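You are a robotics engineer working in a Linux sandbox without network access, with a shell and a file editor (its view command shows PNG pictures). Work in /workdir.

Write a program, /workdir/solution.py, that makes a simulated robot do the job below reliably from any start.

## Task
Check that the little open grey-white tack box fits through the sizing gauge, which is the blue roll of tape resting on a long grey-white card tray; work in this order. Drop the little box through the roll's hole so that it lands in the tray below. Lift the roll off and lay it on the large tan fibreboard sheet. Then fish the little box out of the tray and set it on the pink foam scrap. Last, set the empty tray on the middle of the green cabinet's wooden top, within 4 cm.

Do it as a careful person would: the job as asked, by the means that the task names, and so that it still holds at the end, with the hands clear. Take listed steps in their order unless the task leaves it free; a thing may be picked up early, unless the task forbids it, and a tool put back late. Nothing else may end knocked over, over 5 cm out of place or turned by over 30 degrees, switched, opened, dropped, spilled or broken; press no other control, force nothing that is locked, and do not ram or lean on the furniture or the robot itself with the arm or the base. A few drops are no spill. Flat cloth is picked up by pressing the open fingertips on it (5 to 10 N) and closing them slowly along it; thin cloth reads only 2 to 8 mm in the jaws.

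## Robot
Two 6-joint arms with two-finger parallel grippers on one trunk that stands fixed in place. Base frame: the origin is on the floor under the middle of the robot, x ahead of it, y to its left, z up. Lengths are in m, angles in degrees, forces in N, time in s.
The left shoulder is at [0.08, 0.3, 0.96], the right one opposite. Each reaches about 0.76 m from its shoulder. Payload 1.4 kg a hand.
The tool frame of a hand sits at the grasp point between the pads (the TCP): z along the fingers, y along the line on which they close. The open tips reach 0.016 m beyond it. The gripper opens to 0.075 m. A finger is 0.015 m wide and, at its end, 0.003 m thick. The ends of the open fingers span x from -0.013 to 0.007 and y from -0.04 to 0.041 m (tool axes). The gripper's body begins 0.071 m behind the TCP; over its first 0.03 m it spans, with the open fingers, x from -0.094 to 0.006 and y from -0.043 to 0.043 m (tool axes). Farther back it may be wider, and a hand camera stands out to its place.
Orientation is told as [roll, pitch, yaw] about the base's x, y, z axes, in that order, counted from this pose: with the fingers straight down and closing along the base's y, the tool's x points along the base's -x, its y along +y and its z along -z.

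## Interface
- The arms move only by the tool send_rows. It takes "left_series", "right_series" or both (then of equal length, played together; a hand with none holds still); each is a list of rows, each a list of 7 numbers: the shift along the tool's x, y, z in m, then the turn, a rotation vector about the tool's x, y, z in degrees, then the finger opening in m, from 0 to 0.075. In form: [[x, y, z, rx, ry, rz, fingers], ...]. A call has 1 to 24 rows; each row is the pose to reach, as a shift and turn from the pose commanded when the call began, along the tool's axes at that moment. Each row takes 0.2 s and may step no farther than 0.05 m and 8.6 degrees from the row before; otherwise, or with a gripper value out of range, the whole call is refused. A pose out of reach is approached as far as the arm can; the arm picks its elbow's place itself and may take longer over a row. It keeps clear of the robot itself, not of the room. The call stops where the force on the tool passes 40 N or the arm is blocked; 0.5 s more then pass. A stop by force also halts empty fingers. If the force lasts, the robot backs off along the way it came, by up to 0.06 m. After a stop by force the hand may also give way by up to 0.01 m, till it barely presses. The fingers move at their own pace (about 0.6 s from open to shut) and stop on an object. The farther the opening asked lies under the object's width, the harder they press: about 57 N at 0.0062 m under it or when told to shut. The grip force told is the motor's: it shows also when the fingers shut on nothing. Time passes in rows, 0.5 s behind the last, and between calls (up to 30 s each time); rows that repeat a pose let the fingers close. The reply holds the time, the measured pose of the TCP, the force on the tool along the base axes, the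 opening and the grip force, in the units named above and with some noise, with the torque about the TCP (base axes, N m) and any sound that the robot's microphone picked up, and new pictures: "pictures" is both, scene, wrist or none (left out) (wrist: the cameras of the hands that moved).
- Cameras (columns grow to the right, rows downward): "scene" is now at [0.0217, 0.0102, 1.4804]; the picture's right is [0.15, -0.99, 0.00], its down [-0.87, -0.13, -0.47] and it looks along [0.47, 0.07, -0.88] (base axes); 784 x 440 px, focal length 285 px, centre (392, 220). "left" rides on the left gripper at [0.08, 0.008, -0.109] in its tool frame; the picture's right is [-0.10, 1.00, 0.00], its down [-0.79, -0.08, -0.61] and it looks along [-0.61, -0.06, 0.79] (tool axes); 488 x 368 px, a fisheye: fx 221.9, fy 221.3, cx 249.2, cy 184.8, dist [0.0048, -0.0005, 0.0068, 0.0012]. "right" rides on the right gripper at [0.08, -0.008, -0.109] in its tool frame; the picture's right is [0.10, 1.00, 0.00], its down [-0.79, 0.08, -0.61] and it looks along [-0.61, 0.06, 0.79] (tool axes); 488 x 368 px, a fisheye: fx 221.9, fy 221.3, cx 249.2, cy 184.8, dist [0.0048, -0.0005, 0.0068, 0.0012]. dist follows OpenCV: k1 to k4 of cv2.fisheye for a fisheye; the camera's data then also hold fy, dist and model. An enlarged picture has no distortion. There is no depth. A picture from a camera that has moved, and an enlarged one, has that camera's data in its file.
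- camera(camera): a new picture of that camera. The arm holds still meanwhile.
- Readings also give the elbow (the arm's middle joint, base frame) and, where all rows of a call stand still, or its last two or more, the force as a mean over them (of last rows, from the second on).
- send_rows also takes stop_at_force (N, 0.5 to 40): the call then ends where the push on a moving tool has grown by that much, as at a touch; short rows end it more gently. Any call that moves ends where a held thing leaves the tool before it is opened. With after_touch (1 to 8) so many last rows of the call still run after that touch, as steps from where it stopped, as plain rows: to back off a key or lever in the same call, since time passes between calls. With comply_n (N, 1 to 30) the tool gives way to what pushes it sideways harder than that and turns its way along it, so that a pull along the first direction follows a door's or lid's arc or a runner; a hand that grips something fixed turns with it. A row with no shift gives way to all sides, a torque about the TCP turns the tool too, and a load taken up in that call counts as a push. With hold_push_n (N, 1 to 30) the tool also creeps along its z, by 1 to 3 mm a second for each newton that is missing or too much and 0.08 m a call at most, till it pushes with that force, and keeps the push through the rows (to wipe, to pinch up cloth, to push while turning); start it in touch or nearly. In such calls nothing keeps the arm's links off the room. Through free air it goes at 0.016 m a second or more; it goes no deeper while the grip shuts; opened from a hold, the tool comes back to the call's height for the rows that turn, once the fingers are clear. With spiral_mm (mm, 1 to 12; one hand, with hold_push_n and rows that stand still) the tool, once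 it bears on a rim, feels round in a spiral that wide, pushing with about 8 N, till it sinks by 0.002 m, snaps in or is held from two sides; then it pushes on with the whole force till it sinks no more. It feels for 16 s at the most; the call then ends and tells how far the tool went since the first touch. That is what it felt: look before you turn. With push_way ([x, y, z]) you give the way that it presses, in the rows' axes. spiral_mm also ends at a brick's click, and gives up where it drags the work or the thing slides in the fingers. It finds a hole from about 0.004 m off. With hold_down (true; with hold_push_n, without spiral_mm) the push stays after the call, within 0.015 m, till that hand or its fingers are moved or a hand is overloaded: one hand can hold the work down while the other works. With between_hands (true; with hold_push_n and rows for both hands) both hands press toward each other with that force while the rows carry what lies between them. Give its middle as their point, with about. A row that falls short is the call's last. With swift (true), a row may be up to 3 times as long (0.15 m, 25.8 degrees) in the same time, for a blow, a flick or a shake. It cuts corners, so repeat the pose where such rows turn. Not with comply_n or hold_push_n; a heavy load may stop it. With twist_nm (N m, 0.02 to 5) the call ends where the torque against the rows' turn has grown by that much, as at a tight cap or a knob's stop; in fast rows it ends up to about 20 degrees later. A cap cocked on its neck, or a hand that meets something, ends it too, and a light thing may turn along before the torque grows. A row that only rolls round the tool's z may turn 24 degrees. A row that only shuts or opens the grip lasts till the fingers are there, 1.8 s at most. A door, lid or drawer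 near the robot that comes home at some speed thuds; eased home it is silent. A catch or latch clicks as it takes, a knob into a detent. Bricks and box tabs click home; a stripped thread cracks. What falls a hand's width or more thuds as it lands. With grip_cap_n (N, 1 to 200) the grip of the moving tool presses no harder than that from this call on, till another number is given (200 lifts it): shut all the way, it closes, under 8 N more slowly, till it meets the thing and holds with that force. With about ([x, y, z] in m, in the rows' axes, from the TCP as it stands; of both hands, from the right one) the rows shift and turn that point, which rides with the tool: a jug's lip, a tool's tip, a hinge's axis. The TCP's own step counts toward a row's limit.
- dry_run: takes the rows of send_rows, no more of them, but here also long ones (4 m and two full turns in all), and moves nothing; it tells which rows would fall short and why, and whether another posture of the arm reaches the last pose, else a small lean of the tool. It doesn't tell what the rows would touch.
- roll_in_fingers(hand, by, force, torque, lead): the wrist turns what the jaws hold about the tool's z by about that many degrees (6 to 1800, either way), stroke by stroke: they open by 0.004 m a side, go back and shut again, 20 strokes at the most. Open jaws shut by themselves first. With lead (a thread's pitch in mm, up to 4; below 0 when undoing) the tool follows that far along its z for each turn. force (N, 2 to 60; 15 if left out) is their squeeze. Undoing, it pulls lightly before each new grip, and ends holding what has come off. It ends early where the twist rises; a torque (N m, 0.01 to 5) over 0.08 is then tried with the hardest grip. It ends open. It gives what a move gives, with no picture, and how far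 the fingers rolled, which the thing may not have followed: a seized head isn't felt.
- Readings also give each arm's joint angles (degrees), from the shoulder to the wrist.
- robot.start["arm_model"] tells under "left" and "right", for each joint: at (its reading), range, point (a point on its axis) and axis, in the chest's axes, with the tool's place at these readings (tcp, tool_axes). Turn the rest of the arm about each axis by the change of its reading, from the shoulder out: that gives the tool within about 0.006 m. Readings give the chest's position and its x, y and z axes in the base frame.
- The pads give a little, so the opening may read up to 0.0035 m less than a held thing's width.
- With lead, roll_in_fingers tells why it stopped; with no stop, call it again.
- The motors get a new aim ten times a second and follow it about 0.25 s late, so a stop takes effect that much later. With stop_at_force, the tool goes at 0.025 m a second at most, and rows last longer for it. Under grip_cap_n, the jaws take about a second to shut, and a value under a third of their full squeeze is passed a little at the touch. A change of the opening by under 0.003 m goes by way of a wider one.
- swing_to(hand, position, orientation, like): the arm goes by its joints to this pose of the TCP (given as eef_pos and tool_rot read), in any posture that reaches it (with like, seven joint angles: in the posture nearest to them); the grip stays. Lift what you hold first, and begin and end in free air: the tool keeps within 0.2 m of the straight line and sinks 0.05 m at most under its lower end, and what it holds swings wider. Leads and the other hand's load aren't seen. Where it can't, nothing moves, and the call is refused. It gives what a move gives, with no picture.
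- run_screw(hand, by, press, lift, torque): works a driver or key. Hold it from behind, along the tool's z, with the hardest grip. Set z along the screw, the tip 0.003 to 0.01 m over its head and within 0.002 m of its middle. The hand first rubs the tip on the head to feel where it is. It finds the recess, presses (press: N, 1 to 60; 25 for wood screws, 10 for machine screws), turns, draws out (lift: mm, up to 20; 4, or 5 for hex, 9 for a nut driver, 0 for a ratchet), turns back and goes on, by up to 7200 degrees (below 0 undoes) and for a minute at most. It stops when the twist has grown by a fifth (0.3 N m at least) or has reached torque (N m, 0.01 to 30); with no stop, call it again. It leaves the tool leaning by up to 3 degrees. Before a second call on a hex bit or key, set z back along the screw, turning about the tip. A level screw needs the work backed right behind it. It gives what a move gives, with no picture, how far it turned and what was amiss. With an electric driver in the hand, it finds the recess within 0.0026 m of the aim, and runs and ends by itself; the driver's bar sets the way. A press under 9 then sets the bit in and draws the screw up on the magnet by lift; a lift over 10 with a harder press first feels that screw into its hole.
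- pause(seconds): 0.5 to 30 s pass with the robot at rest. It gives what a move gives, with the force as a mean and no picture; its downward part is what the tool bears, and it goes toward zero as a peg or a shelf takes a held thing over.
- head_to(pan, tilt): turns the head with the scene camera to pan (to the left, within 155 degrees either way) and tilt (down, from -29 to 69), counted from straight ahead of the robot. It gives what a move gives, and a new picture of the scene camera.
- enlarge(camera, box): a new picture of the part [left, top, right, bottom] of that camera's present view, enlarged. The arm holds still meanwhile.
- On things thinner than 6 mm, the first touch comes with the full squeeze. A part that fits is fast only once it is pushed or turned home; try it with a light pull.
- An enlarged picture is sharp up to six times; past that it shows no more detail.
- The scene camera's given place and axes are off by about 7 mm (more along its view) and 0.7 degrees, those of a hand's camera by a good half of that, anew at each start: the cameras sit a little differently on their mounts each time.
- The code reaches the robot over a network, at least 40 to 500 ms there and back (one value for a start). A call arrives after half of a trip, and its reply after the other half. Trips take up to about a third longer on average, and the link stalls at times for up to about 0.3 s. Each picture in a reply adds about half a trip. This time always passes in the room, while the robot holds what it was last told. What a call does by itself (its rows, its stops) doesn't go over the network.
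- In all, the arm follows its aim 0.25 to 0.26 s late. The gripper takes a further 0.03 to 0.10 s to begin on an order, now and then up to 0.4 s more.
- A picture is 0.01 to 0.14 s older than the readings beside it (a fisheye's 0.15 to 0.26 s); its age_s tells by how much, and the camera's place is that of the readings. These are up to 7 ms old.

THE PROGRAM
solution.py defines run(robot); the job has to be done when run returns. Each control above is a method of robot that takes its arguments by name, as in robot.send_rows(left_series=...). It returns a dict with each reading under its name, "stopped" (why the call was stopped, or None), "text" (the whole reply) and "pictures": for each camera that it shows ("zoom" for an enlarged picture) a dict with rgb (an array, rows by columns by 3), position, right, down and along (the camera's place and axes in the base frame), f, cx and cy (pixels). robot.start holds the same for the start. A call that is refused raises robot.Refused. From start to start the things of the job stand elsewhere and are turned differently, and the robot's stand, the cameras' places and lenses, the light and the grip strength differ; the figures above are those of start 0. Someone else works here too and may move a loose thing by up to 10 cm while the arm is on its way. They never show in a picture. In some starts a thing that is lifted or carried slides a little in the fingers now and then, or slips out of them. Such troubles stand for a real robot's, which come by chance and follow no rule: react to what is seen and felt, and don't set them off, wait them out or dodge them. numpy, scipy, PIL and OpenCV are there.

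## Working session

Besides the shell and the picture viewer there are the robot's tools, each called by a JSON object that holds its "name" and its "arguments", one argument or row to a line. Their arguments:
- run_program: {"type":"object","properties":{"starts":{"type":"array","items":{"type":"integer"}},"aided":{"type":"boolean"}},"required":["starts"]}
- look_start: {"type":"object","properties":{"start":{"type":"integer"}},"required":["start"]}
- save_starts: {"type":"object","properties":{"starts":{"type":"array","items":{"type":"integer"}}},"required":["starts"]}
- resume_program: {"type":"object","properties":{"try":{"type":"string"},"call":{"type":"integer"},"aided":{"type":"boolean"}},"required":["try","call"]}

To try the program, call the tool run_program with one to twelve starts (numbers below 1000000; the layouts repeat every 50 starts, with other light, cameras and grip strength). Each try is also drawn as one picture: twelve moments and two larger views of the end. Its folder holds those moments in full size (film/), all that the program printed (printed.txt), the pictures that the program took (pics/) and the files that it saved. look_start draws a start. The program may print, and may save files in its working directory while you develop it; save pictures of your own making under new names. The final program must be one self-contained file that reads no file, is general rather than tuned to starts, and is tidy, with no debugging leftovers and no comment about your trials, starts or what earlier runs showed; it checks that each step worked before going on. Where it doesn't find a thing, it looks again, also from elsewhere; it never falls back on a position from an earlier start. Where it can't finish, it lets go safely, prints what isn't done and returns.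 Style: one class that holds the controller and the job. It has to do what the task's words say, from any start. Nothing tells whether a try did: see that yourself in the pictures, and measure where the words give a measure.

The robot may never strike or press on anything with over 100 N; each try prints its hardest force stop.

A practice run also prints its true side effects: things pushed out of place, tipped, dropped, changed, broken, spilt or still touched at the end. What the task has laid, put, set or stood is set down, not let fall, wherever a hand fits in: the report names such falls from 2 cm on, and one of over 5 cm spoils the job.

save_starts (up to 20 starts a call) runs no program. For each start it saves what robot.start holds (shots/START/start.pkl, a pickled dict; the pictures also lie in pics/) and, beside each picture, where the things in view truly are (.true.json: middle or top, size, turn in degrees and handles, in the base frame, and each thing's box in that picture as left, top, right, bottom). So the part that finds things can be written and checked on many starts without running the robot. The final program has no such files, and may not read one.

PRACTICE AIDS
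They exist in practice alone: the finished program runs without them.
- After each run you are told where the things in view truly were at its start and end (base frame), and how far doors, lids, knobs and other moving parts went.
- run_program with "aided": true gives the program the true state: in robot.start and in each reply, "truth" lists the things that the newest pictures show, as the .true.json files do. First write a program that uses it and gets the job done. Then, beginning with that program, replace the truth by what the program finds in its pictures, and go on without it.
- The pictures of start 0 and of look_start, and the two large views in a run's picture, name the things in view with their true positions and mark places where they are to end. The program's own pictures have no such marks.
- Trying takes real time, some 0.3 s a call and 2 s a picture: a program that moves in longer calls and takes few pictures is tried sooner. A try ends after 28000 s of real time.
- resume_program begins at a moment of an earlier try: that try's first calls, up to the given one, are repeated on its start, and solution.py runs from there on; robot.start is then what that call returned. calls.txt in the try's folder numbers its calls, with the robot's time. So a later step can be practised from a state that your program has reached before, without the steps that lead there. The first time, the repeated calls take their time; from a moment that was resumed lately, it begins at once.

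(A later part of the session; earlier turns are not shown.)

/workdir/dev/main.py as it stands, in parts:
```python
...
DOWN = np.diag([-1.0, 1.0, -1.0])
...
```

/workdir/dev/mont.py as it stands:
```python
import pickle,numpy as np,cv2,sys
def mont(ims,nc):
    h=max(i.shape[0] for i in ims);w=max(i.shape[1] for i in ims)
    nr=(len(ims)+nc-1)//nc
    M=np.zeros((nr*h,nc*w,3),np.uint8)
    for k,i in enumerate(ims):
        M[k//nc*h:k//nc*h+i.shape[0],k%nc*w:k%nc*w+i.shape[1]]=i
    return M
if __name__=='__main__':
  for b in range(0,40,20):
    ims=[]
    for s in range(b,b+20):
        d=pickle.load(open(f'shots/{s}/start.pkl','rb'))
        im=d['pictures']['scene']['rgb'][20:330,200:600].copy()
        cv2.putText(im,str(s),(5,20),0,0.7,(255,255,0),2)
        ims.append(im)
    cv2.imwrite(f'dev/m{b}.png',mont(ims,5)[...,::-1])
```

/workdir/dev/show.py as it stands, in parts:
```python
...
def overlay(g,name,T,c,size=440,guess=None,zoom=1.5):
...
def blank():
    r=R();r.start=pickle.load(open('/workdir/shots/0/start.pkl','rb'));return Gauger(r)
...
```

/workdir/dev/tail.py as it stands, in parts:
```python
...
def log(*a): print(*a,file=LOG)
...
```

{"name": "run_program", "arguments": {
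  "starts": [1,6,7,9,17,21,29,38]
}}

```text
start 1: the program ran to its end; ended at 165 s after 112 calls; force stops 0; side effects: none; picture: runs/008_start1/film.png
truly, at the start (base frame, m): small tack box middle [0.407, -0.145, 0.878], turned 147.0 degrees; white card tray middle [0.554, -0.059, 0.885], turned -135.0 degrees; masking tape middle [0.554, -0.059, 0.912], turned -135.0 degrees; tan fibreboard sheet middle [0.359, 0.087, 0.871], turned -55.0 degrees; pink foam offcut middle [0.684, -0.187, 0.871], turned 19.0 degrees; green cabinet worktop top [0.607, 0.041, 0.87], turned -45.0 degrees; top green cabinet drawer middle [0.56, -0.006, 0.744], slid to 0.0 (shut 0.0, open 0.445); second green cabinet drawer middle [0.56, -0.006, 0.609], slid to 0.0 (shut 0.0, open 0.445)
truly, at the end (base frame, m): small tack box middle [0.69, -0.184, 0.88], turned -91.0 degrees; white card tray middle [0.614, 0.041, 0.885], turned -158.0 degrees; masking tape middle [0.346, 0.082, 0.884], turned -153.0 degrees; tan fibreboard sheet middle [0.359, 0.087, 0.871], turned -55.0 degrees; pink foam offcut middle [0.684, -0.187, 0.871], turned 19.0 degrees; green cabinet worktop top [0.607, 0.041, 0.87], turned -45.0 degrees
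truly, parts that move: top green cabinet drawer slides from 0 (shut) to 445 (open) mm: 0 at the start, 0 to 0 on the way, 0 at the end; second green cabinet drawer slides from 0 (shut) to 445 (open) mm: 0 at the start, 0 to 0 on the way, 0 at the end; third green cabinet drawer slides from 0 (shut) to 445 (open) mm: 0 at the start, 0 to 0 on the way, 0 at the end
Done: the box passed the gauge, and roll, box and tray are in their places.
real 269s

start 6: the program ran to its end; ended at 276 s after 261 calls; force stops 0; side effects: none; picture: runs/008_start6/film.png
truly, at the start (base frame, m): small tack box middle [0.52, -0.096, 0.878], turned 147.0 degrees; white card tray middle [0.571, 0.006, 0.885], turned -135.0 degrees; masking tape middle [0.571, 0.006, 0.912], turned -135.0 degrees; tan fibreboard sheet middle [0.39, 0.102, 0.871], turned 40.0 degrees; pink foam offcut middle [0.703, -0.081, 0.871], turned 87.0 degrees; green cabinet worktop top [0.677, 0.112, 0.87], turned -45.0 degrees; top green cabinet drawer middle [0.631, 0.065, 0.744], slid to 0.0 (shut 0.0, open 0.445)
truly, at the end (base frame, m): small tack box middle [0.692, -0.081, 0.88], turned -159.0 degrees; white card tray middle [0.673, 0.108, 0.885], turned -129.0 degrees; masking tape middle [0.389, 0.088, 0.884], turned -157.0 degrees; tan fibreboard sheet middle [0.39, 0.102, 0.871], turned 40.0 degrees; pink foam offcut middle [0.704, -0.081, 0.871], turned 86.0 degrees; green cabinet worktop top [0.677, 0.112, 0.87], turned -45.0 degrees
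truly, parts that move: top green cabinet drawer slides from 0 (shut) to 445 (open) mm: 0 at the start, 0 to 0 on the way, 0 at the end; second green cabinet drawer slides from 0 (shut) to 445 (open) mm: 0 at the start, 0 to 0 on the way, 0 at the end; third green cabinet drawer slides from 0 (shut) to 445 (open) mm: 0 at the start, 0 to 0 on the way, 0 at the end
GIVE UP 104 ('left', 'tray', 0.0026)
GIVE UP 131 ('left', 'tray', 0.0026)
GIVE UP 151 ('left', 'tray', 0.0026)
GIVE UP 171 ('left', 'tray', 0.0026)
GIVE UP 190 ('left', 'tray', 0.0026)
GIVE UP 209 ('left', 'tray', 0.0026)
GIVE UP 230 ('left', 'tray', 0.0026)
Not done: set the tray on the middle of the top.
real 475s

start 7: the program ran to its end; ended at 315 s after 294 calls; force stops 0; side effects: none; picture: runs/008_start7/film.png
truly, at the start (base frame, m): small tack box middle [0.435, 0.103, 0.878], turned 31.0 degrees; white card tray middle [0.652, 0.055, 0.885], turned -135.0 degrees; masking tape middle [0.652, 0.055, 0.912], turned -135.0 degrees; tan fibreboard sheet middle [0.573, 0.238, 0.871], turned -119.0 degrees; pink foam offcut middle [0.77, -0.159, 0.871], turned 123.0 degrees; green cabinet worktop top [0.748, 0.112, 0.87], turned -45.0 degrees; top green cabinet drawer middle [0.701, 0.065, 0.744], slid to 0.0 (shut 0.0, open 0.445)
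truly, at the end (base frame, m): small tack box middle [0.731, -0.155, 0.88], turned 20.0 degrees; white card tray middle [0.648, 0.023, 0.885], turned -134.0 degrees; masking tape middle [0.565, 0.25, 0.884], turned -146.0 degrees; tan fibreboard sheet middle [0.573, 0.238, 0.871], turned -119.0 degrees; pink foam offcut middle [0.773, -0.158, 0.871], turned 123.0 degrees; green cabinet worktop top [0.748, 0.112, 0.87], turned -45.0 degrees
truly, parts that move: top green cabinet drawer slides from 0 (shut) to 445 (open) mm: 0 at the start, 0 to 0 on the way, 0 at the end; second green cabinet drawer slides from 0 (shut) to 445 (open) mm: 0 at the start, 0 to 0 on the way, 0 at the end; third green cabinet drawer slides from 0 (shut) to 445 (open) mm: 0 at the start, 0 to 0 on the way, 0 at the end
GIVE UP 60 ('left', 'box', np.float64(0.05))
GIVE UP 85 ('left', 'box', np.float64(0.05))
GIVE UP 103 ('right', 'box', 0.0015)
GIVE UP 148 ('left', 'tray', 0.0026)
GIVE UP 167 ('left', 'tray', 0.0026)
GIVE UP 187 ('left', 'tray', 0.0026)
GIVE UP 208 ('left', 'tray', 0.0026)
GIVE UP 228 ('left', 'tray', 0.0026)
GIVE UP 247 ('left', 'tray', 0.0026)
GIVE UP 266 ('left', 'tray', 0.0026)
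GIVE UP 286 ('left', 'tray', 0.0026)
Not done: set the tray on the middle of the top.
real 549s

start 9: the program ran to its end; ended at 220 s after 156 calls; force stops 0; side effects: none; picture: runs/008_start9/film.png
truly, at the start (base frame, m): small tack box middle [0.527, 0.006, 0.878], turned 59.0 degrees; white card tray middle [0.65, -0.135, 0.885], turned -180.0 degrees; masking tape middle [0.65, -0.135, 0.912], turned 180.0 degrees; tan fibreboard sheet middle [0.681, 0.031, 0.871], turned 0.0 degrees; pink foam offcut middle [0.644, -0.391, 0.871], turned 23.0 degrees; green cabinet worktop top [0.758, -0.2, 0.87], turned -90.0 degrees; top green cabinet drawer middle [0.692, -0.2, 0.744], slid to 0.0 (shut 0.0, open 0.445); second green cabinet drawer middle [0.692, -0.2, 0.609], slid to 0.0 (shut 0.0, open 0.445)
truly, at the end (base frame, m): small tack box middle [0.646, -0.386, 0.88], turned 30.0 degrees; white card tray middle [0.743, -0.192, 0.885], turned -160.0 degrees; masking tape middle [0.66, 0.02, 0.884], turned 173.0 degrees; tan fibreboard sheet middle [0.681, 0.031, 0.871], turned 0.0 degrees; pink foam offcut middle [0.644, -0.391, 0.871], turned 23.0 degrees; green cabinet worktop top [0.758, -0.2, 0.87], turned -90.0 degrees
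truly, parts that move: top green cabinet drawer slides from 0 (shut) to 445 (open) mm: 0 at the start, 0 to 0 on the way, 0 at the end; second green cabinet drawer slides from 0 (shut) to 445 (open) mm: 0 at the start, 0 to 0 on the way, 0 at the end; third green cabinet drawer slides from 0 (shut) to 445 (open) mm: 0 at the start, 0 to 0 on the way, 0 at the end
GIVE UP 18 ('right', 'box', np.float64(0.05))
GIVE UP 120 ('right', 'tray', 0.0026)
GIVE UP 146 ('right', 'tray', 0.0026)
Done: the box passed the gauge, and roll, box and tray are in their places.
real 352s

start 17: the program ran to its end; ended at 209 s after 136 calls; force stops 0; side effects: none; picture: runs/008_start17/film.png
truly, at the start (base frame, m): small tack box middle [0.537, -0.175, 0.878], turned 86.0 degrees; white card tray middle [0.585, -0.052, 0.885], turned -135.0 degrees; masking tape middle [0.585, -0.052, 0.912], turned -135.0 degrees; tan fibreboard sheet middle [0.522, 0.143, 0.871], turned 137.0 degrees; pink foam offcut middle [0.706, -0.125, 0.871], turned -59.0 degrees; green cabinet worktop top [0.642, 0.006, 0.87], turned -45.0 degrees; top green cabinet drawer middle [0.595, -0.041, 0.744], slid to 0.0 (shut 0.0, open 0.445); second green cabinet drawer middle [0.595, -0.041, 0.609], slid to 0.0 (shut 0.0, open 0.445)
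truly, at the end (base frame, m): small tack box middle [0.704, -0.131, 0.88], turned 31.0 degrees; white card tray middle [0.647, 0.01, 0.885], turned -138.0 degrees; masking tape middle [0.523, 0.144, 0.884], turned -132.0 degrees; tan fibreboard sheet middle [0.522, 0.143, 0.871], turned 137.0 degrees; pink foam offcut middle [0.706, -0.125, 0.871], turned -59.0 degrees; green cabinet worktop top [0.642, 0.006, 0.87], turned -45.0 degrees
truly, parts that move: top green cabinet drawer slides from 0 (shut) to 445 (open) mm: 0 at the start, 0 to 0 on the way, 0 at the end; second green cabinet drawer slides from 0 (shut) to 445 (open) mm: 0 at the start, 0 to 0 on the way, 0 at the end; third green cabinet drawer slides from 0 (shut) to 445 (open) mm: 0 at the start, 0 to 0 on the way, 0 at the end
GIVE UP 100 ('right', 'tray', 0.0026)
Done: the box passed the gauge, and roll, box and tray are in their places.
real 335s

start 21: the program ran to its end; ended at 171 s after 153 calls; force stops 0; side effects: none; picture: runs/008_start21/film.png
truly, at the start (base frame, m): small tack box middle [0.53, -0.002, 0.878], turned -51.0 degrees; white card tray middle [0.65, -0.151, 0.885], turned -180.0 degrees; masking tape middle [0.65, -0.151, 0.912], turned 180.0 degrees; tan fibreboard sheet middle [0.7, -0.001, 0.871], turned -179.0 degrees; pink foam offcut middle [0.596, -0.428, 0.871], turned -34.0 degrees; top green cabinet drawer middle [0.692, -0.2, 0.744], slid to 0.0 (shut 0.0, open 0.445); second green cabinet drawer middle [0.692, -0.2, 0.609], slid to 0.0 (shut 0.0, open 0.445)
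truly, at the end (base frame, m): small tack box middle [0.605, -0.428, 0.88], turned -90.0 degrees; white card tray middle [0.757, -0.192, 0.885], turned -159.0 degrees; masking tape middle [0.671, 0.001, 0.884], turned -177.0 degrees; tan fibreboard sheet middle [0.7, 0.0, 0.871], turned -179.0 degrees; pink foam offcut middle [0.597, -0.428, 0.871], turned -34.0 degrees; green cabinet worktop top [0.758, -0.2, 0.87], turned -90.0 degrees
truly, parts that move: top green cabinet drawer slides from 0 (shut) to 445 (open) mm: 0 at the start, 0 to 0 on the way, 0 at the end; second green cabinet drawer slides from 0 (shut) to 445 (open) mm: 0 at the start, 0 to 0 on the way, 0 at the end; third green cabinet drawer slides from 0 (shut) to 445 (open) mm: 0 at the start, 0 to 0 on the way, 0 at the end
GIVE UP 106 ('right', 'tray', 0.0026)
Done: the box passed the gauge, and roll, box and tray are in their places.
real 304s

start 29: the program ran to its end; ended at 176 s after 137 calls; force stops 0; side effects: none; picture: runs/008_start29/film.png
truly, at the start (base frame, m): small tack box middle [0.501, -0.108, 0.878], turned -3.0 degrees; white card tray middle [0.6, 0.007, 0.885], turned -90.0 degrees; masking tape middle [0.6, 0.007, 0.912], turned -90.0 degrees; tan fibreboard sheet middle [0.383, 0.035, 0.871], turned -8.0 degrees; pink foam offcut middle [0.71, -0.047, 0.871], turned -96.0 degrees; green cabinet worktop top [0.6, 0.158, 0.87], turned 0.0 degrees; packet of tacks middle [0.8, 0.207, 0.873], turned -90.0 degrees; top green cabinet drawer middle [0.6, 0.092, 0.744], slid to 0.0 (shut 0.0, open 0.445)
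truly, at the end (base frame, m): small tack box middle [0.714, -0.065, 0.88], turned -171.0 degrees; white card tray middle [0.6, 0.163, 0.885], turned -91.0 degrees; masking tape middle [0.375, 0.023, 0.884], turned -42.0 degrees; tan fibreboard sheet middle [0.385, 0.033, 0.871], turned -8.0 degrees; pink foam offcut middle [0.715, -0.044, 0.871], turned -96.0 degrees; green cabinet worktop top [0.6, 0.158, 0.87], turned 0.0 degrees
truly, parts that move: top green cabinet drawer slides from 0 (shut) to 445 (open) mm: 0 at the start, 0 to 0 on the way, 0 at the end; second green cabinet drawer slides from 0 (shut) to 445 (open) mm: 0 at the start, 0 to 0 on the way, 0 at the end; third green cabinet drawer slides from 0 (shut) to 445 (open) mm: 0 at the start, 0 to 0 on the way, 0 at the end
Done: the box passed the gauge, and roll, box and tray are in their places.
real 308s

start 38: the program ran to its end; ended at 185 s after 167 calls; force stops 0; side effects: none; picture: runs/008_start38/film.png
truly, at the start (base frame, m): small tack box middle [0.423, -0.083, 0.878], turned 9.0 degrees; white card tray middle [0.547, 0.05, 0.885], turned -90.0 degrees; masking tape middle [0.547, 0.05, 0.912], turned -90.0 degrees; tan fibreboard sheet middle [0.387, 0.055, 0.871], turned 0.0 degrees; pink foam offcut middle [0.68, -0.075, 0.871], turned 80.0 degrees; green cabinet worktop top [0.6, 0.158, 0.87], turned 0.0 degrees; top green cabinet drawer middle [0.6, 0.092, 0.744], slid to 0.0 (shut 0.0, open 0.445); packet of tacks middle [0.747, 0.25, 0.873], turned -90.0 degrees; second green cabinet drawer middle [0.6, 0.092, 0.609], slid to 0.0 (shut 0.0, open 0.445)
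truly, at the end (base frame, m): small tack box middle [0.667, -0.07, 0.88], turned -69.0 degrees; white card tray middle [0.597, 0.157, 0.885], turned -21.0 degrees; masking tape middle [0.383, 0.038, 0.884], turned -129.0 degrees; tan fibreboard sheet middle [0.389, 0.048, 0.871], turned 2.0 degrees; pink foam offcut middle [0.682, -0.074, 0.871], turned 79.0 degrees; green cabinet worktop top [0.6, 0.158, 0.87], turned 0.0 degrees
truly, parts that move: top green cabinet drawer slides from 0 (shut) to 445 (open) mm: 0 at the start, 0 to 0 on the way, 0 at the end; second green cabinet drawer slides from 0 (shut) to 445 (open) mm: 0 at the start, 0 to 0 on the way, 0 at the end; third green cabinet drawer slides from 0 (shut) to 445 (open) mm: 0 at the start, 0 to 0 on the way, 0 at the end
GIVE UP 24 ('left', 'box', np.float64(0.036))
GIVE UP 50 ('left', 'box', np.float64(0.036))
Done: the box passed the gauge, and roll, box and tray are in their places.
real 336s
```

```bash
cd /workdir; cat > dev/lg <<'EOF'
#!/bin/bash
# lg run from to
awk -v a=$2 -v b=$3 '{n=$1; gsub(/[\[\]]/,"",n); if (n+0>=a && n+0<=b) print}' /workdir/runs/$1/log.txt | sed -e 's/top([^)]*) //' | cut -c1-${4:-200}
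EOF
chmod +x dev/lg; dev/lg 008_start6 84 152; echo; dev/lg 008_start7 50 168
```

```text
[89] survey True sheet(0.390 0.094 0.872 y0 t0) foam(0.694 -0.075 0.872 y0 t0) roll(0.389 0.093 0.882 y0 t0) tray(0.569 0.011 0.885 y45 t0) box(0.692 -0.076 0.878 y21 t0) 11s
[89] plan tray top ('left', '(0.609 0.065 0.897 h-45 tilt42)', 0.03, 0.0026, 'top') 0.3s
[91]   look tray True q0.75 [-1.   3.6 -5.1] [ 0.6 -0.   0.1]
[93]     appr True (0.609 0.065 0.926 h-45 tilt42) miss [ 1.   1.8 -4.6] calls 2 F [1.7, 0.3, -1.9]
[94]   look tray True q0.76 [-2.5 -0.6  2.2] [ 0.4 -1.   1.6]
[98]     appr True (0.609 0.065 0.920 h-45 tilt42) miss [0.  0.2 1.8] calls 4 F [-8.6, 2.9, -0.9]
[101]     appr True (0.609 0.065 0.897 h-45 tilt42) miss [ 0.   0.3 -3.8] calls 3 F [-4.5, 1.7, -0.3]
[102]   grip 0.0 0.0031 21.2
[104]   inhand False q0.30 [0. 0. 0.] [0. 0. 0.] gap 0.0024
[104] GIVE UP ('left', 'tray', 0.0026)
[105]   inhand False q0.33 [0. 0. 0.] [0. 0. 0.] gap 0.0024
[106]   grip 0.017 0.0163 0.0
[112] survey True sheet(0.390 0.094 0.872 y0 t0) foam(0.694 -0.075 0.872 y0 t0) roll(0.389 0.093 0.882 y0 t0) tray(0.576 0.011 0.885 y43 t0) box(0.692 -0.076 0.878 y20 t0) 9s
[112] plan tray top ('left', '(0.617 0.065 0.896 h-47 tilt46)', 0.03, 0.0026, 'top') 0.3s
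[114]   look tray True q0.77 [ 2.9  1.7 -0.2] [-0.4  0.3 -1.1]
[116]     appr True (0.617 0.065 0.925 h-47 tilt46) miss [ 1.4  0.7 -3.5] calls 2 F [7.9, -1.4, 0.4]
[117]   look tray True q0.70 [-4.  -0.7 -0.5] [ 0.3 -0.7  2.1]
[119]     appr True (0.617 0.065 0.925 h-47 tilt46) miss [-0.9 -1.2  1.3] calls 2 F [0.1, -0.5, 1.2]
[120]   look tray True q0.77 [ 3.5 -2.9  0.7] [-0.5  0.8 -2.8]
[122]     appr True (0.617 0.065 0.925 h-47 tilt46) miss [0.5 0.9 1.3] calls 2 F [-8.4, 3.0, -3.3]
[123]   look tray True q0.73 [ 0.8  1.  -0.8] [-0.1 -0.3  0.2]
[126]     appr True (0.617 0.065 0.919 h-47 tilt46) miss [ 0.4  0.5 -1.9] calls 3 F [8.1, -3.6, 1.6]
[128]     appr True (0.617 0.065 0.896 h-47 tilt46) miss [-0.8 -0.1 -1.8] calls 2 F [7.2, -2.1, 1.7]
[129]   grip 0.0 0.0034 21.4
[131]   inhand False q0.37 [0. 0. 0.] [0. 0. 0.] gap 0.0024
[131] GIVE UP ('left', 'tray', 0.0026)
[132]   inhand False q0.40 [0. 0. 0.] [0. 0. 0.] gap 0.0024
[133]   grip 0.017 0.0163 0.1
[140] survey True sheet(0.390 0.094 0.872 y0 t0) foam(0.694 -0.075 0.872 y0 t0) roll(0.389 0.093 0.882 y0 t0) tray(0.580 0.011 0.885 y44 t0) box(0.692 -0.076 0.878 y20 t0) 10s
[140] plan tray top ('left', '(0.526 -0.027 0.897 h-46 tilt38)', 0.03, 0.0026, 'top') 0.3s
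[142]   look tray True q0.81 [-1.6  3.3 -0.6] [ 0.2  0.9 -0.3]
[144]     appr True (0.526 -0.027 0.927 h-46 tilt38) miss [-0.2  0.1 -4. ] calls 2 F [-2.6, 2.4, -2.2]
[145]   look tray True q0.90 [ 0.1 -0.2  0.1] [-0.  -0.1 -0.1]
[146]     appr True (0.526 -0.027 0.921 h-46 tilt38) miss [ 0.9 -0.7  0. ] calls 1 F [5.0, -3.6, 2.0]
[148]     appr True (0.526 -0.027 0.897 h-46 tilt38) miss [ 0.4 -0.1  0. ] calls 2 F [-2.6, 2.2, 0.3]
[149]   grip 0.0 0.0031 23.1
[151]   inhand False q0.40 [0. 0. 0.] [0. 0. 0.] gap 0.0024
[151] GIVE UP ('left', 'tray', 0.0026)
[152]   inhand False q0.42 [0. 0. 0.] [0. 0. 0.] gap 0.0024

[50]     appr True (0.524 0.232 0.903 h-70 tilt42) miss [-2.6 -1.5  2.7] calls 1 F [3.8, -0.1, 1.0]
[51]     appr True (0.524 0.232 0.891 h-70 tilt42) miss [-2.6 -0.2  2.1] calls 1 F [0.6, -0.5, 1.2]
[52]   grip 0.03 0.0304 0.1
[58] survey True sheet(0.565 0.247 0.872 y0 t0) foam(0.762 -0.157 0.872 y0 t0) roll(0.565 0.248 0.882 y-0 t0) tray(0.648 0.053 0.885 y47 t0) box(0.654 0.054 0.881 y49 t0) 10s
[58] plan box foam ('left', '(0.649 0.058 0.891 h-41 tilt46)', 0.075, 0.05, 'right') 0.5s
[60]   look box False q0.26 [0. 0. 0.] [0. 0. 0.]
[60] GIVE UP ('left', 'box', np.float64(0.05))
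[65] survey True sheet(0.565 0.247 0.872 y0 t0) foam(0.762 -0.157 0.872 y0 t0) roll(0.565 0.248 0.882 y-0 t0) tray(0.648 0.053 0.885 y47 t0) box(0.654 0.054 0.881 y49 t0) 9s
[65] plan box foam ('left', '(0.649 0.058 0.891 h-41 tilt46)', 0.075, 0.05, 'right') 0.5s
[67]   look box True q0.71 [ -8.4  12.3 -27.4] [1.6 3.  0.2]
[69]     appr True (0.649 0.058 0.925 h-41 tilt46) miss [ 5.7 -1.7 29.5] calls 2 F [-9.3, 3.2, -1.7]
[70]   look box True q0.89 [ 6.6 -3.7  9.1] [ 0.8  0.2 -0.5]
[72]     appr True (0.649 0.058 0.925 h-41 tilt46) miss [ 1.1 -1.9 16.1] calls 2 F [-13.8, 5.0, -2.6]
[73]   look box True q0.81 [ 8.9 -4.  10.6] [ 0.9  0.8 -0.8]
[75]     appr True (0.649 0.058 0.925 h-41 tilt46) miss [-1.8  0.6 -9.9] calls 2 F [-4.4, 0.3, -3.1]
[76]   look box True q0.57 [-18.8  -8.   -8.1] [3.8 3.3 2.6]
[80]     appr True (0.649 0.058 0.919 h-41 tilt46) miss [ 0.   0.3 -1.6] calls 4 F [-6.8, 0.1, -1.4]
[83]     appr True (0.649 0.058 0.891 h-41 tilt46) miss [ 3.6 -2.   6.9] calls 3 F [7.3, -3.2, 2.5]
[84]   grip 0.0 0.002 25.4
[85]   grip 0.075 0.0749 0.1
[85] GIVE UP ('left', 'box', np.float64(0.05))
[90] survey True sheet(0.565 0.247 0.872 y0 t0) foam(0.762 -0.157 0.872 y0 t0) roll(0.565 0.248 0.882 y0 t0) tray(0.647 0.056 0.885 y43 t0) box(0.640 0.044 0.881 y43 t0) 10s
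[90] plan box foam ('right', '(0.619 0.048 0.890 h43 tilt50)', 0.011, 0.0015, 'foam') 0.9s
[92]   mount right [-2.9 -0.1  3.6]
[93]   look box True q0.88 [-1.3 -9.2 -1. ] [0.7 0.3 0.3]
[95]     appr True (0.617 0.047 0.924 h43 tilt50) miss [1.1 0.2 0.3] calls 2 F [2.8, 0.9, 1.3]
[96]   look box True q0.79 [-0.1 -0.9 -0.8] [ 0.1 -0.   0.1]
[97]     appr True (0.617 0.047 0.918 h43 tilt50) miss [ 0.7 -0.1 -4.5] calls 1 F [7.3, 3.7, 0.9]
[100]     appr True (0.619 0.048 0.890 h43 tilt50) miss [1.  0.7 3. ] calls 3 F [7.9, 4.7, 2.7]
[101]   grip 0.0 0.002 24.7
[103]   inhand False q0.00 [0. 0. 0.] [0. 0. 0.] gap 0.002
[103] GIVE UP ('right', 'box', 0.0015)
[104]   inhand False q0.00 [0. 0. 0.] [0. 0. 0.] gap 0.002
[105]   grip 0.015 0.0152 0.1
[111] survey True sheet(0.565 0.247 0.872 y0 t0) foam(0.762 -0.157 0.872 y0 t0) roll(0.565 0.248 0.882 y0 t0) tray(0.638 0.051 0.885 y43 t0) box(0.626 0.036 0.881 y43 t0) 10s
[111] plan box foam ('right', '(0.606 0.041 0.890 h43 tilt50)', 0.011, 0.0015, 'foam') 1.2s
[113]   look box True q0.93 [0.  0.7 0.9] [0.1 0.  0. ]
[115]     appr True (0.606 0.041 0.924 h43 tilt50) miss [ 1.1 -0.9  3.5] calls 2 F [-10.7, -7.0, -2.7]
[116]   look box True q0.79 [ 0.1 -0.7 -3.1] [-0.3  0.2 -0.1]
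[120]     appr True (0.606 0.041 0.918 h43 tilt50) miss [ 0.1  0.2 -0.2] calls 4 F [-1.6, -1.9, -1.0]
[121]     appr True (0.606 0.041 0.890 h43 tilt50) miss [0.6 1.1 2. ] calls 1 F [7.9, 4.3, 1.0]
[122]   grip 0.0 0.002 28.4
[124]   inhand True q0.61 [-0.3  0.3  3.6] [2.7 0.6 1.5] gap 0.002
[126]   inhand True q0.81 [ 1.1  0.7 -1.3] [-2.5 -0.5 -1.3] gap 0.002
[127]   look foam True q0.94 [1.6 6.2 4.5] [-0.5  0.4  0.4]
[128]     appr True (0.712 -0.145 0.902 h20 tilt50) miss [-0.9  0.6 -0.1] calls 1 F [-11.2, -2.0, -0.7]
[129]     appr True (0.712 -0.145 0.890 h20 tilt50) miss [2.5 1.5 3.6] calls 1 F [7.4, 2.2, 1.3]
[130]   grip 0.015 0.0152 0.1
[137] survey True sheet(0.565 0.247 0.872 y0 t0) foam(0.762 -0.157 0.872 y0 t0) roll(0.565 0.248 0.882 y0 t0) tray(0.637 0.051 0.885 y43 t0) box(0.731 -0.158 0.878 y20 t0) 11s
[137] plan tray top ('left', '(0.581 0.015 0.896 h-47 tilt46)', 0.03, 0.0026, 'top') 0.3s
[139]   look tray True q0.76 [14.9 10.8  8.9] [-6.6 -6.3 -1.3]
[141]     appr True (0.581 0.015 0.925 h-47 tilt46) miss [0.4 0.2 4. ] calls 2 F [-1.5, 1.5, 1.3]
[142]   look tray True q0.82 [-1.1  1.4  0.7] [-0.3 -0.2 -0.4]
[143]     appr True (0.581 0.015 0.919 h-47 tilt46) miss [0.5 0.7 4.3] calls 1 F [-4.9, 3.3, 0.7]
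[145]     appr True (0.581 0.015 0.896 h-47 tilt46) miss [-0.2  0.1 -2.3] calls 2 F [0.5, 0.6, 1.2]
[146]   grip 0.0 0.003 25.1
[148]   inhand False q0.40 [0. 0. 0.] [0. 0. 0.] gap 0.0023
[148] GIVE UP ('left', 'tray', 0.0026)
[149]   inhand False q0.42 [0. 0. 0.] [0. 0. 0.] gap 0.0023
[150]   grip 0.017 0.0165 0.0
[157] survey True sheet(0.565 0.247 0.872 y0 t0) foam(0.762 -0.157 0.872 y0 t0) roll(0.565 0.248 0.882 y0 t0) tray(0.638 0.048 0.885 y43 t0) box(0.731 -0.158 0.878 y20 t0) 12s
[157] plan tray top ('left', '(0.582 0.011 0.896 h-47 tilt46)', 0.03, 0.0026, 'top') 0.2s
[159]   look tray True q0.76 [-0.8  0.4 -1.1] [ 0.1  0.4 -0.2]
[161]     appr True (0.582 0.011 0.925 h-47 tilt46) miss [ 0.4  0.7 -2.8] calls 2 F [1.3, 0.1, -0.2]
[162]   look tray True q0.80 [ 0.7 -0.8 -0.1] [ 0.  -0.4  0.3]
[163]     appr True (0.582 0.011 0.919 h-47 tilt46) miss [-0.5  0.4 -3.6] calls 1 F [5.5, -2.2, 1.8]
[164]     appr True (0.582 0.011 0.896 h-47 tilt46) miss [-0.9  0.7  1.7] calls 1 F [4.2, -1.5, 0.2]
[165]   grip 0.0 0.0026 25.5
[167]   inhand False q0.34 [0. 0. 0.] [0. 0. 0.] gap 0.0023
[167] GIVE UP ('left', 'tray', 0.0026)
[168]   inhand False q0.36 [0. 0. 0.] [0. 0. 0.] gap 0.0023
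```

```bash
cd /workdir/dev; python - <<'EOF'
from show import *
g=blank();ims=[]
def add(run,ns):
    F=pickle.load(open(f'../runs/{run}/fits.pkl','rb'))
    for i,f in enumerate(F):
        if f['n'] in ns:
            g.things=f['things'];g.outline=f['outline']
            im=overlay(g,f['name'],f['T'],f['picture'],400,f['guess'],1.5 if f['name']=='tray' else 2.6)
            cv2.putText(im,f"{run} [{f['n']}] {f['name']} q{f['q']:.2f}",(4,16),0,.55,(0,255,0),2);ims.append(im)
add('008_start6',[94,104,145,151]);add('008_start7',[60,67,70,73,76,96,103,124])
cv2.imwrite('a.png',mont(ims,4))
EOF
```

```text
(no output)
```

View /workdir/dev/a.png

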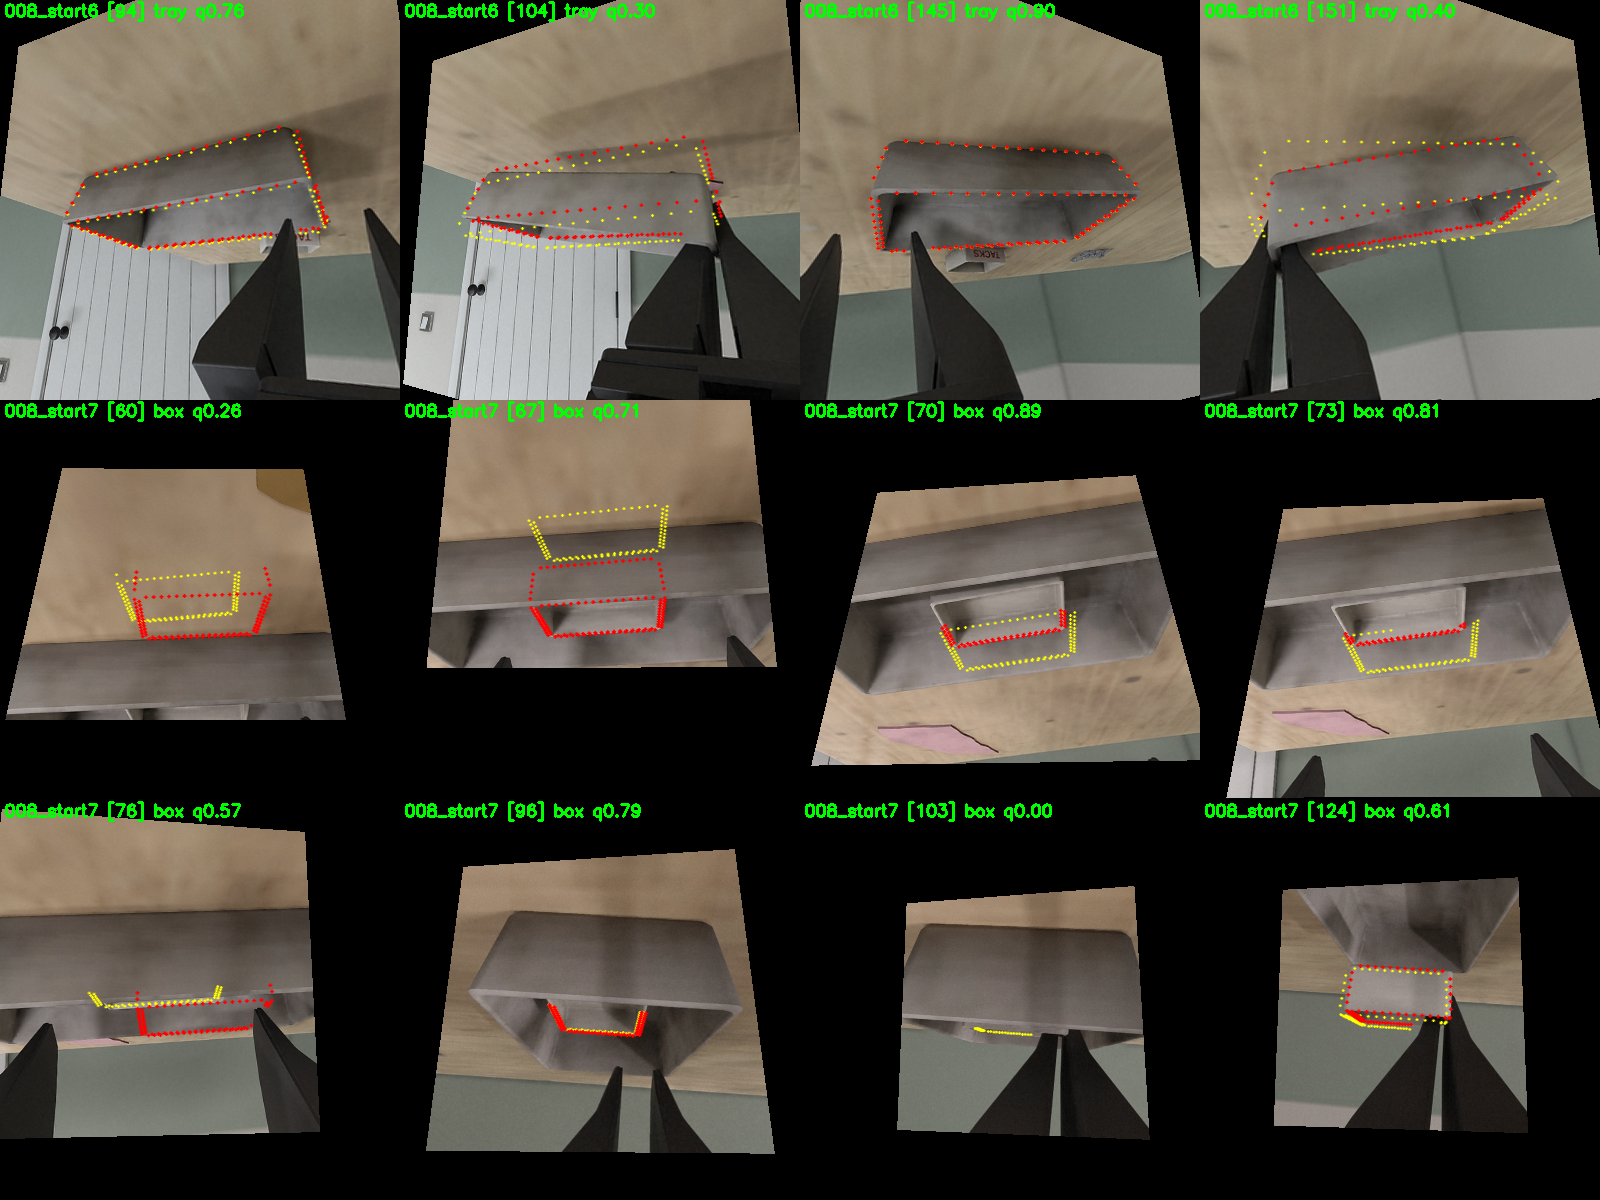

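```bash
cd /workdir; sed -n 56,84p runs/008_start7/calls.txt | cut -c1-220; cd dev; python - <<'EOF'
from show import *
np.set_printoptions(precision=3,suppress=True,linewidth=190)
F=pickle.load(open(f'../runs/008_start7/fits.pkl','rb'))
for f in F:
    if 'tool' in f['picture'] and f['n']<80:
        T=f['picture']['tool'];print(f['n'],f['name'],T[:3,3],Rotation.from_matrix(T[:3,:3]@DOWN).as_euler('ZXY',degrees=True),f['picture']['position'])
EOF
ls /workdir/runs/008_start7/pics | head -60 | tr '\n' ' '; cat /workdir/runs/008_start7/pics/*60*.json | head -40 | tr -d '\n '; ./lg 008_start7 0 50
```

```text
56 60.0 s enlarge
57 60.2 s enlarge
58 60.4 s enlarge
59 64.7 s send_rows
60 64.7 s enlarge
61 65.7 s send_rows
62 68.9 s send_rows
63 68.9 s enlarge
64 69.1 s enlarge
65 69.2 s enlarge
66 73.5 s send_rows
67 73.6 s enlarge
68 75.0 s send_rows
69 75.8 s send_rows
70 75.8 s enlarge
71 77.2 s send_rows
72 78.1 s send_rows
73 78.2 s enlarge
74 79.5 s send_rows
75 80.3 s send_rows
76 80.4 s enlarge
77 81.6 s send_rows
78 82.6 s send_rows
79 83.4 s send_rows
80 84.1 s send_rows
81 85.8 s send_rows
82 86.6 s send_rows
83 87.4 s send_rows
84 91.5 s send_rows
12 box [0.434 0.101 0.946] [-58.283   0.207 -46.3  ] [0.371 0.216 0.963]
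14 box [0.433 0.1   0.916] [-58.906   0.905 -45.932] [0.372 0.215 0.934]
20 box [0.43  0.101 0.905] [-58.835  -0.42  -45.5  ] [0.369 0.216 0.923]
22 box [0.647 0.054 0.98 ] [-40.631   0.363 -50.862] [0.551 0.145 0.985]
23 roll [0.647 0.054 0.98 ] [-40.631   0.363 -50.862] [0.55  0.146 0.983]
26 box [0.648 0.053 0.954] [-40.644  -0.259 -49.626] [0.552 0.143 0.963]
27 roll [0.648 0.053 0.954] [-40.644  -0.259 -49.626] [0.552 0.143 0.963]
38 roll [0.609 0.03  0.971] [-44.103  -0.64  -44.646] [0.521 0.125 0.992]
41 roll [0.608 0.027 0.946] [-44.976  -0.371 -44.772] [0.521 0.123 0.966]
46 roll [0.604 0.027 0.958] [-44.73   -0.494 -44.355] [0.516 0.123 0.979]
48 roll [0.521 0.234 0.915] [-69.631  -0.931 -40.979] [0.483 0.358 0.944]
49 sheet [0.521 0.234 0.915] [-69.631  -0.931 -40.979] [0.483 0.358 0.944]
60 box [0.65  0.061 0.96 ] [-40.398   0.144 -46.165] [0.556 0.151 0.978]
67 box [0.647 0.064 0.951] [-40.634  -0.446 -44.871] [0.553 0.154 0.971]
70 box [0.655 0.057 0.955] [-41.351   1.094 -48.587] [0.56  0.149 0.964]
73 box [0.65  0.057 0.941] [-41.35    0.513 -46.757] [0.557 0.148 0.957]
76 box [0.647 0.059 0.915] [-41.2    -0.241 -44.681] [0.554 0.15  0.936]
000_left.json 000_left.png 000_right.json 000_right.png 000_scene.json 000_scene.png 006_scene.json 006_scene.png 007_zoom.json 007_zoom.png 008_zoom.json 008_zoom.png 009_zoom.json 009_zoom.png 010_zoom.json 010_zoom.png 013_zoom.json 013_zoom.png 014_zoom.json 014_zoom.png 016_zoom.json 016_zoom.png 023_zoom.json 023_zoom.png 025_zoom.json 025_zoom.png 026_zoom.json 026_zoom.png 030_zoom.json 030_zoom.png 031_zoom.json 031_zoom.png 039_zoom.json 039_zoom.png 040_zoom.json 040_zoom.png 041_zoom.json 041_zoom.png 044_zoom.json 044_zoom.png 047_zoom.json 047_zoom.png 053_zoom.json 053_zoom.png 055_zoom.json 055_zoom.png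 056_left.json 056_left.png 065_zoom.json 065_zoom.png 066_zoom.json 066_zoom.png 067_zoom.json 067_zoom.png 069_zoom.json 069_zoom.png 073_zoom.json 073_zoom.png 074_zoom.json 074_zoom.png {"position":[0.5002,0.0925,0.9498],"right":[0.7332,0.6752,0.0804],"down":[-0.0291,-0.087,0.9958],"along":[0.6794,-0.7325,-0.0441],"f":269.2,"cx":84.7,"cy":334.3,"age_s":0.199}[9] survey True roll(0.650 0.052 0.912 y-0 t0) tray(0.650 0.052 0.885 y45 t0) box(0.433 0.100 0.878 y31 t0) sheet(0.565 0.247 0.872 y0 t0) foam(0.762 -0.157 0.872 y0 t0) 16s
[9] plan box roll ('left', '(0.433 0.100 0.888 h-59 tilt46)', 0.075, 0.05, 'roll') 0.6s
[11]   mount left [-2.5 -2.   1.8]
[12]   look box True q0.94 [-0.5  1.3 -6.5] [ 3.2  0.1 -0.9]
[13]     appr True (0.433 0.100 0.911 h-59 tilt46) miss [ 0.7 -0.5  4.9] calls 1 F [0.7, -0.1, 2.2]
[14]   look box True q0.91 [-0.2 -0.5 -0.4] [-0.2  0.1 -0.5]
[15]     appr True (0.433 0.100 0.905 h-59 tilt46) miss [-0.  -0.2  3.1] calls 1 F [-2.4, -0.1, 0.9]
[17]     appr True (0.433 0.100 0.888 h-59 tilt46) miss [ 0.4 -0.3  1.7] calls 2 F [0.7, 0.5, 2.3]
[18]   grip 0.0 0.0482 22.3
[20]   inhand True q0.72 [-2.2 -0.9  2.5] [ 1.3 -0.3  1.1] gap 0.0482
[22]   inhand True q0.70 [ 3.7 -0.1  0.4] [-0.2  0.7 -0.3] gap 0.0482
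[23]   look roll True q0.83 [-3.  -1.3 -8. ] [ 0.1  0.8 -0. ]
[25]     appr True (0.649 0.054 0.960 h-40 tilt50) miss [-1.4 -1.5 -6.2] calls 2 F [-6.4, 2.2, -1.4]
[26]   inhand True q0.58 [-2.8 -0.  -1. ] [ 0.2 -0.3  0.2] gap 0.0482
[27]   look roll True q0.79 [ 0.9 -0.   4.5] [-0.3 -0.7  0. ]
[28]     appr True (0.648 0.055 0.954 h-40 tilt50) miss [-0.4  0.7 -0.4] calls 1 F [-13.6, 4.5, -3.5]
[30]     appr True (0.648 0.055 0.935 h-40 tilt50) miss [1.4 0.8 1.2] calls 2 F [-3.3, 0.2, -2.9]
[31]   grip 0.059 0.0591 0.1
[36] survey True sheet(0.565 0.247 0.872 y0 t0) foam(0.762 -0.157 0.872 y0 t0) roll(0.650 0.052 0.912 y-0 t0) tray(0.650 0.052 0.885 y45 t0) box(0.655 0.053 0.881 y48 t0) 7s
[36] plan roll sheet ('left', '(0.609 0.026 0.921 h-45 tilt46)', 0.046, 0.0165, 'sheet') 0.1s
[38]   look roll True q0.83 [-0.7  5.  -2. ] [0.4 0.5 0. ]
[40]     appr True (0.609 0.026 0.950 h-45 tilt46) miss [-0.5  0.2 -4.2] calls 2 F [-0.6, 0.9, 0.6]
[41]   look roll True q0.84 [ 3.  -0.9  2.2] [-0.1 -0.4  0. ]
[42]     appr True (0.609 0.026 0.944 h-45 tilt46) miss [-0.3 -0.  -1.5] calls 1 F [14.5, -5.0, 3.0]
[43]     appr True (0.609 0.026 0.921 h-45 tilt46) miss [-1.5 -0.8 -2.4] calls 1 F [8.5, -3.3, 0.5]
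[44]   grip 0.0 0.0185 38.7
[46]   inhand True q0.85 [ 7.1 -4.9 -9. ] [ 0.3 -0.2 -0.3] gap 0.0185
[48]   inhand True q0.81 [ 0.9  0.  -0.3] [ 0.1  0.2 -0.1] gap 0.0185
[49]   look sheet True q0.68 [ 1.  -9.3  7.4] [-0.5 -0.1  0.1]
[50]     appr True (0.524 0.232 0.903 h-70 tilt42) miss [-2.6 -1.5  2.7] calls 1 F [3.8, -0.1, 1.0]
```

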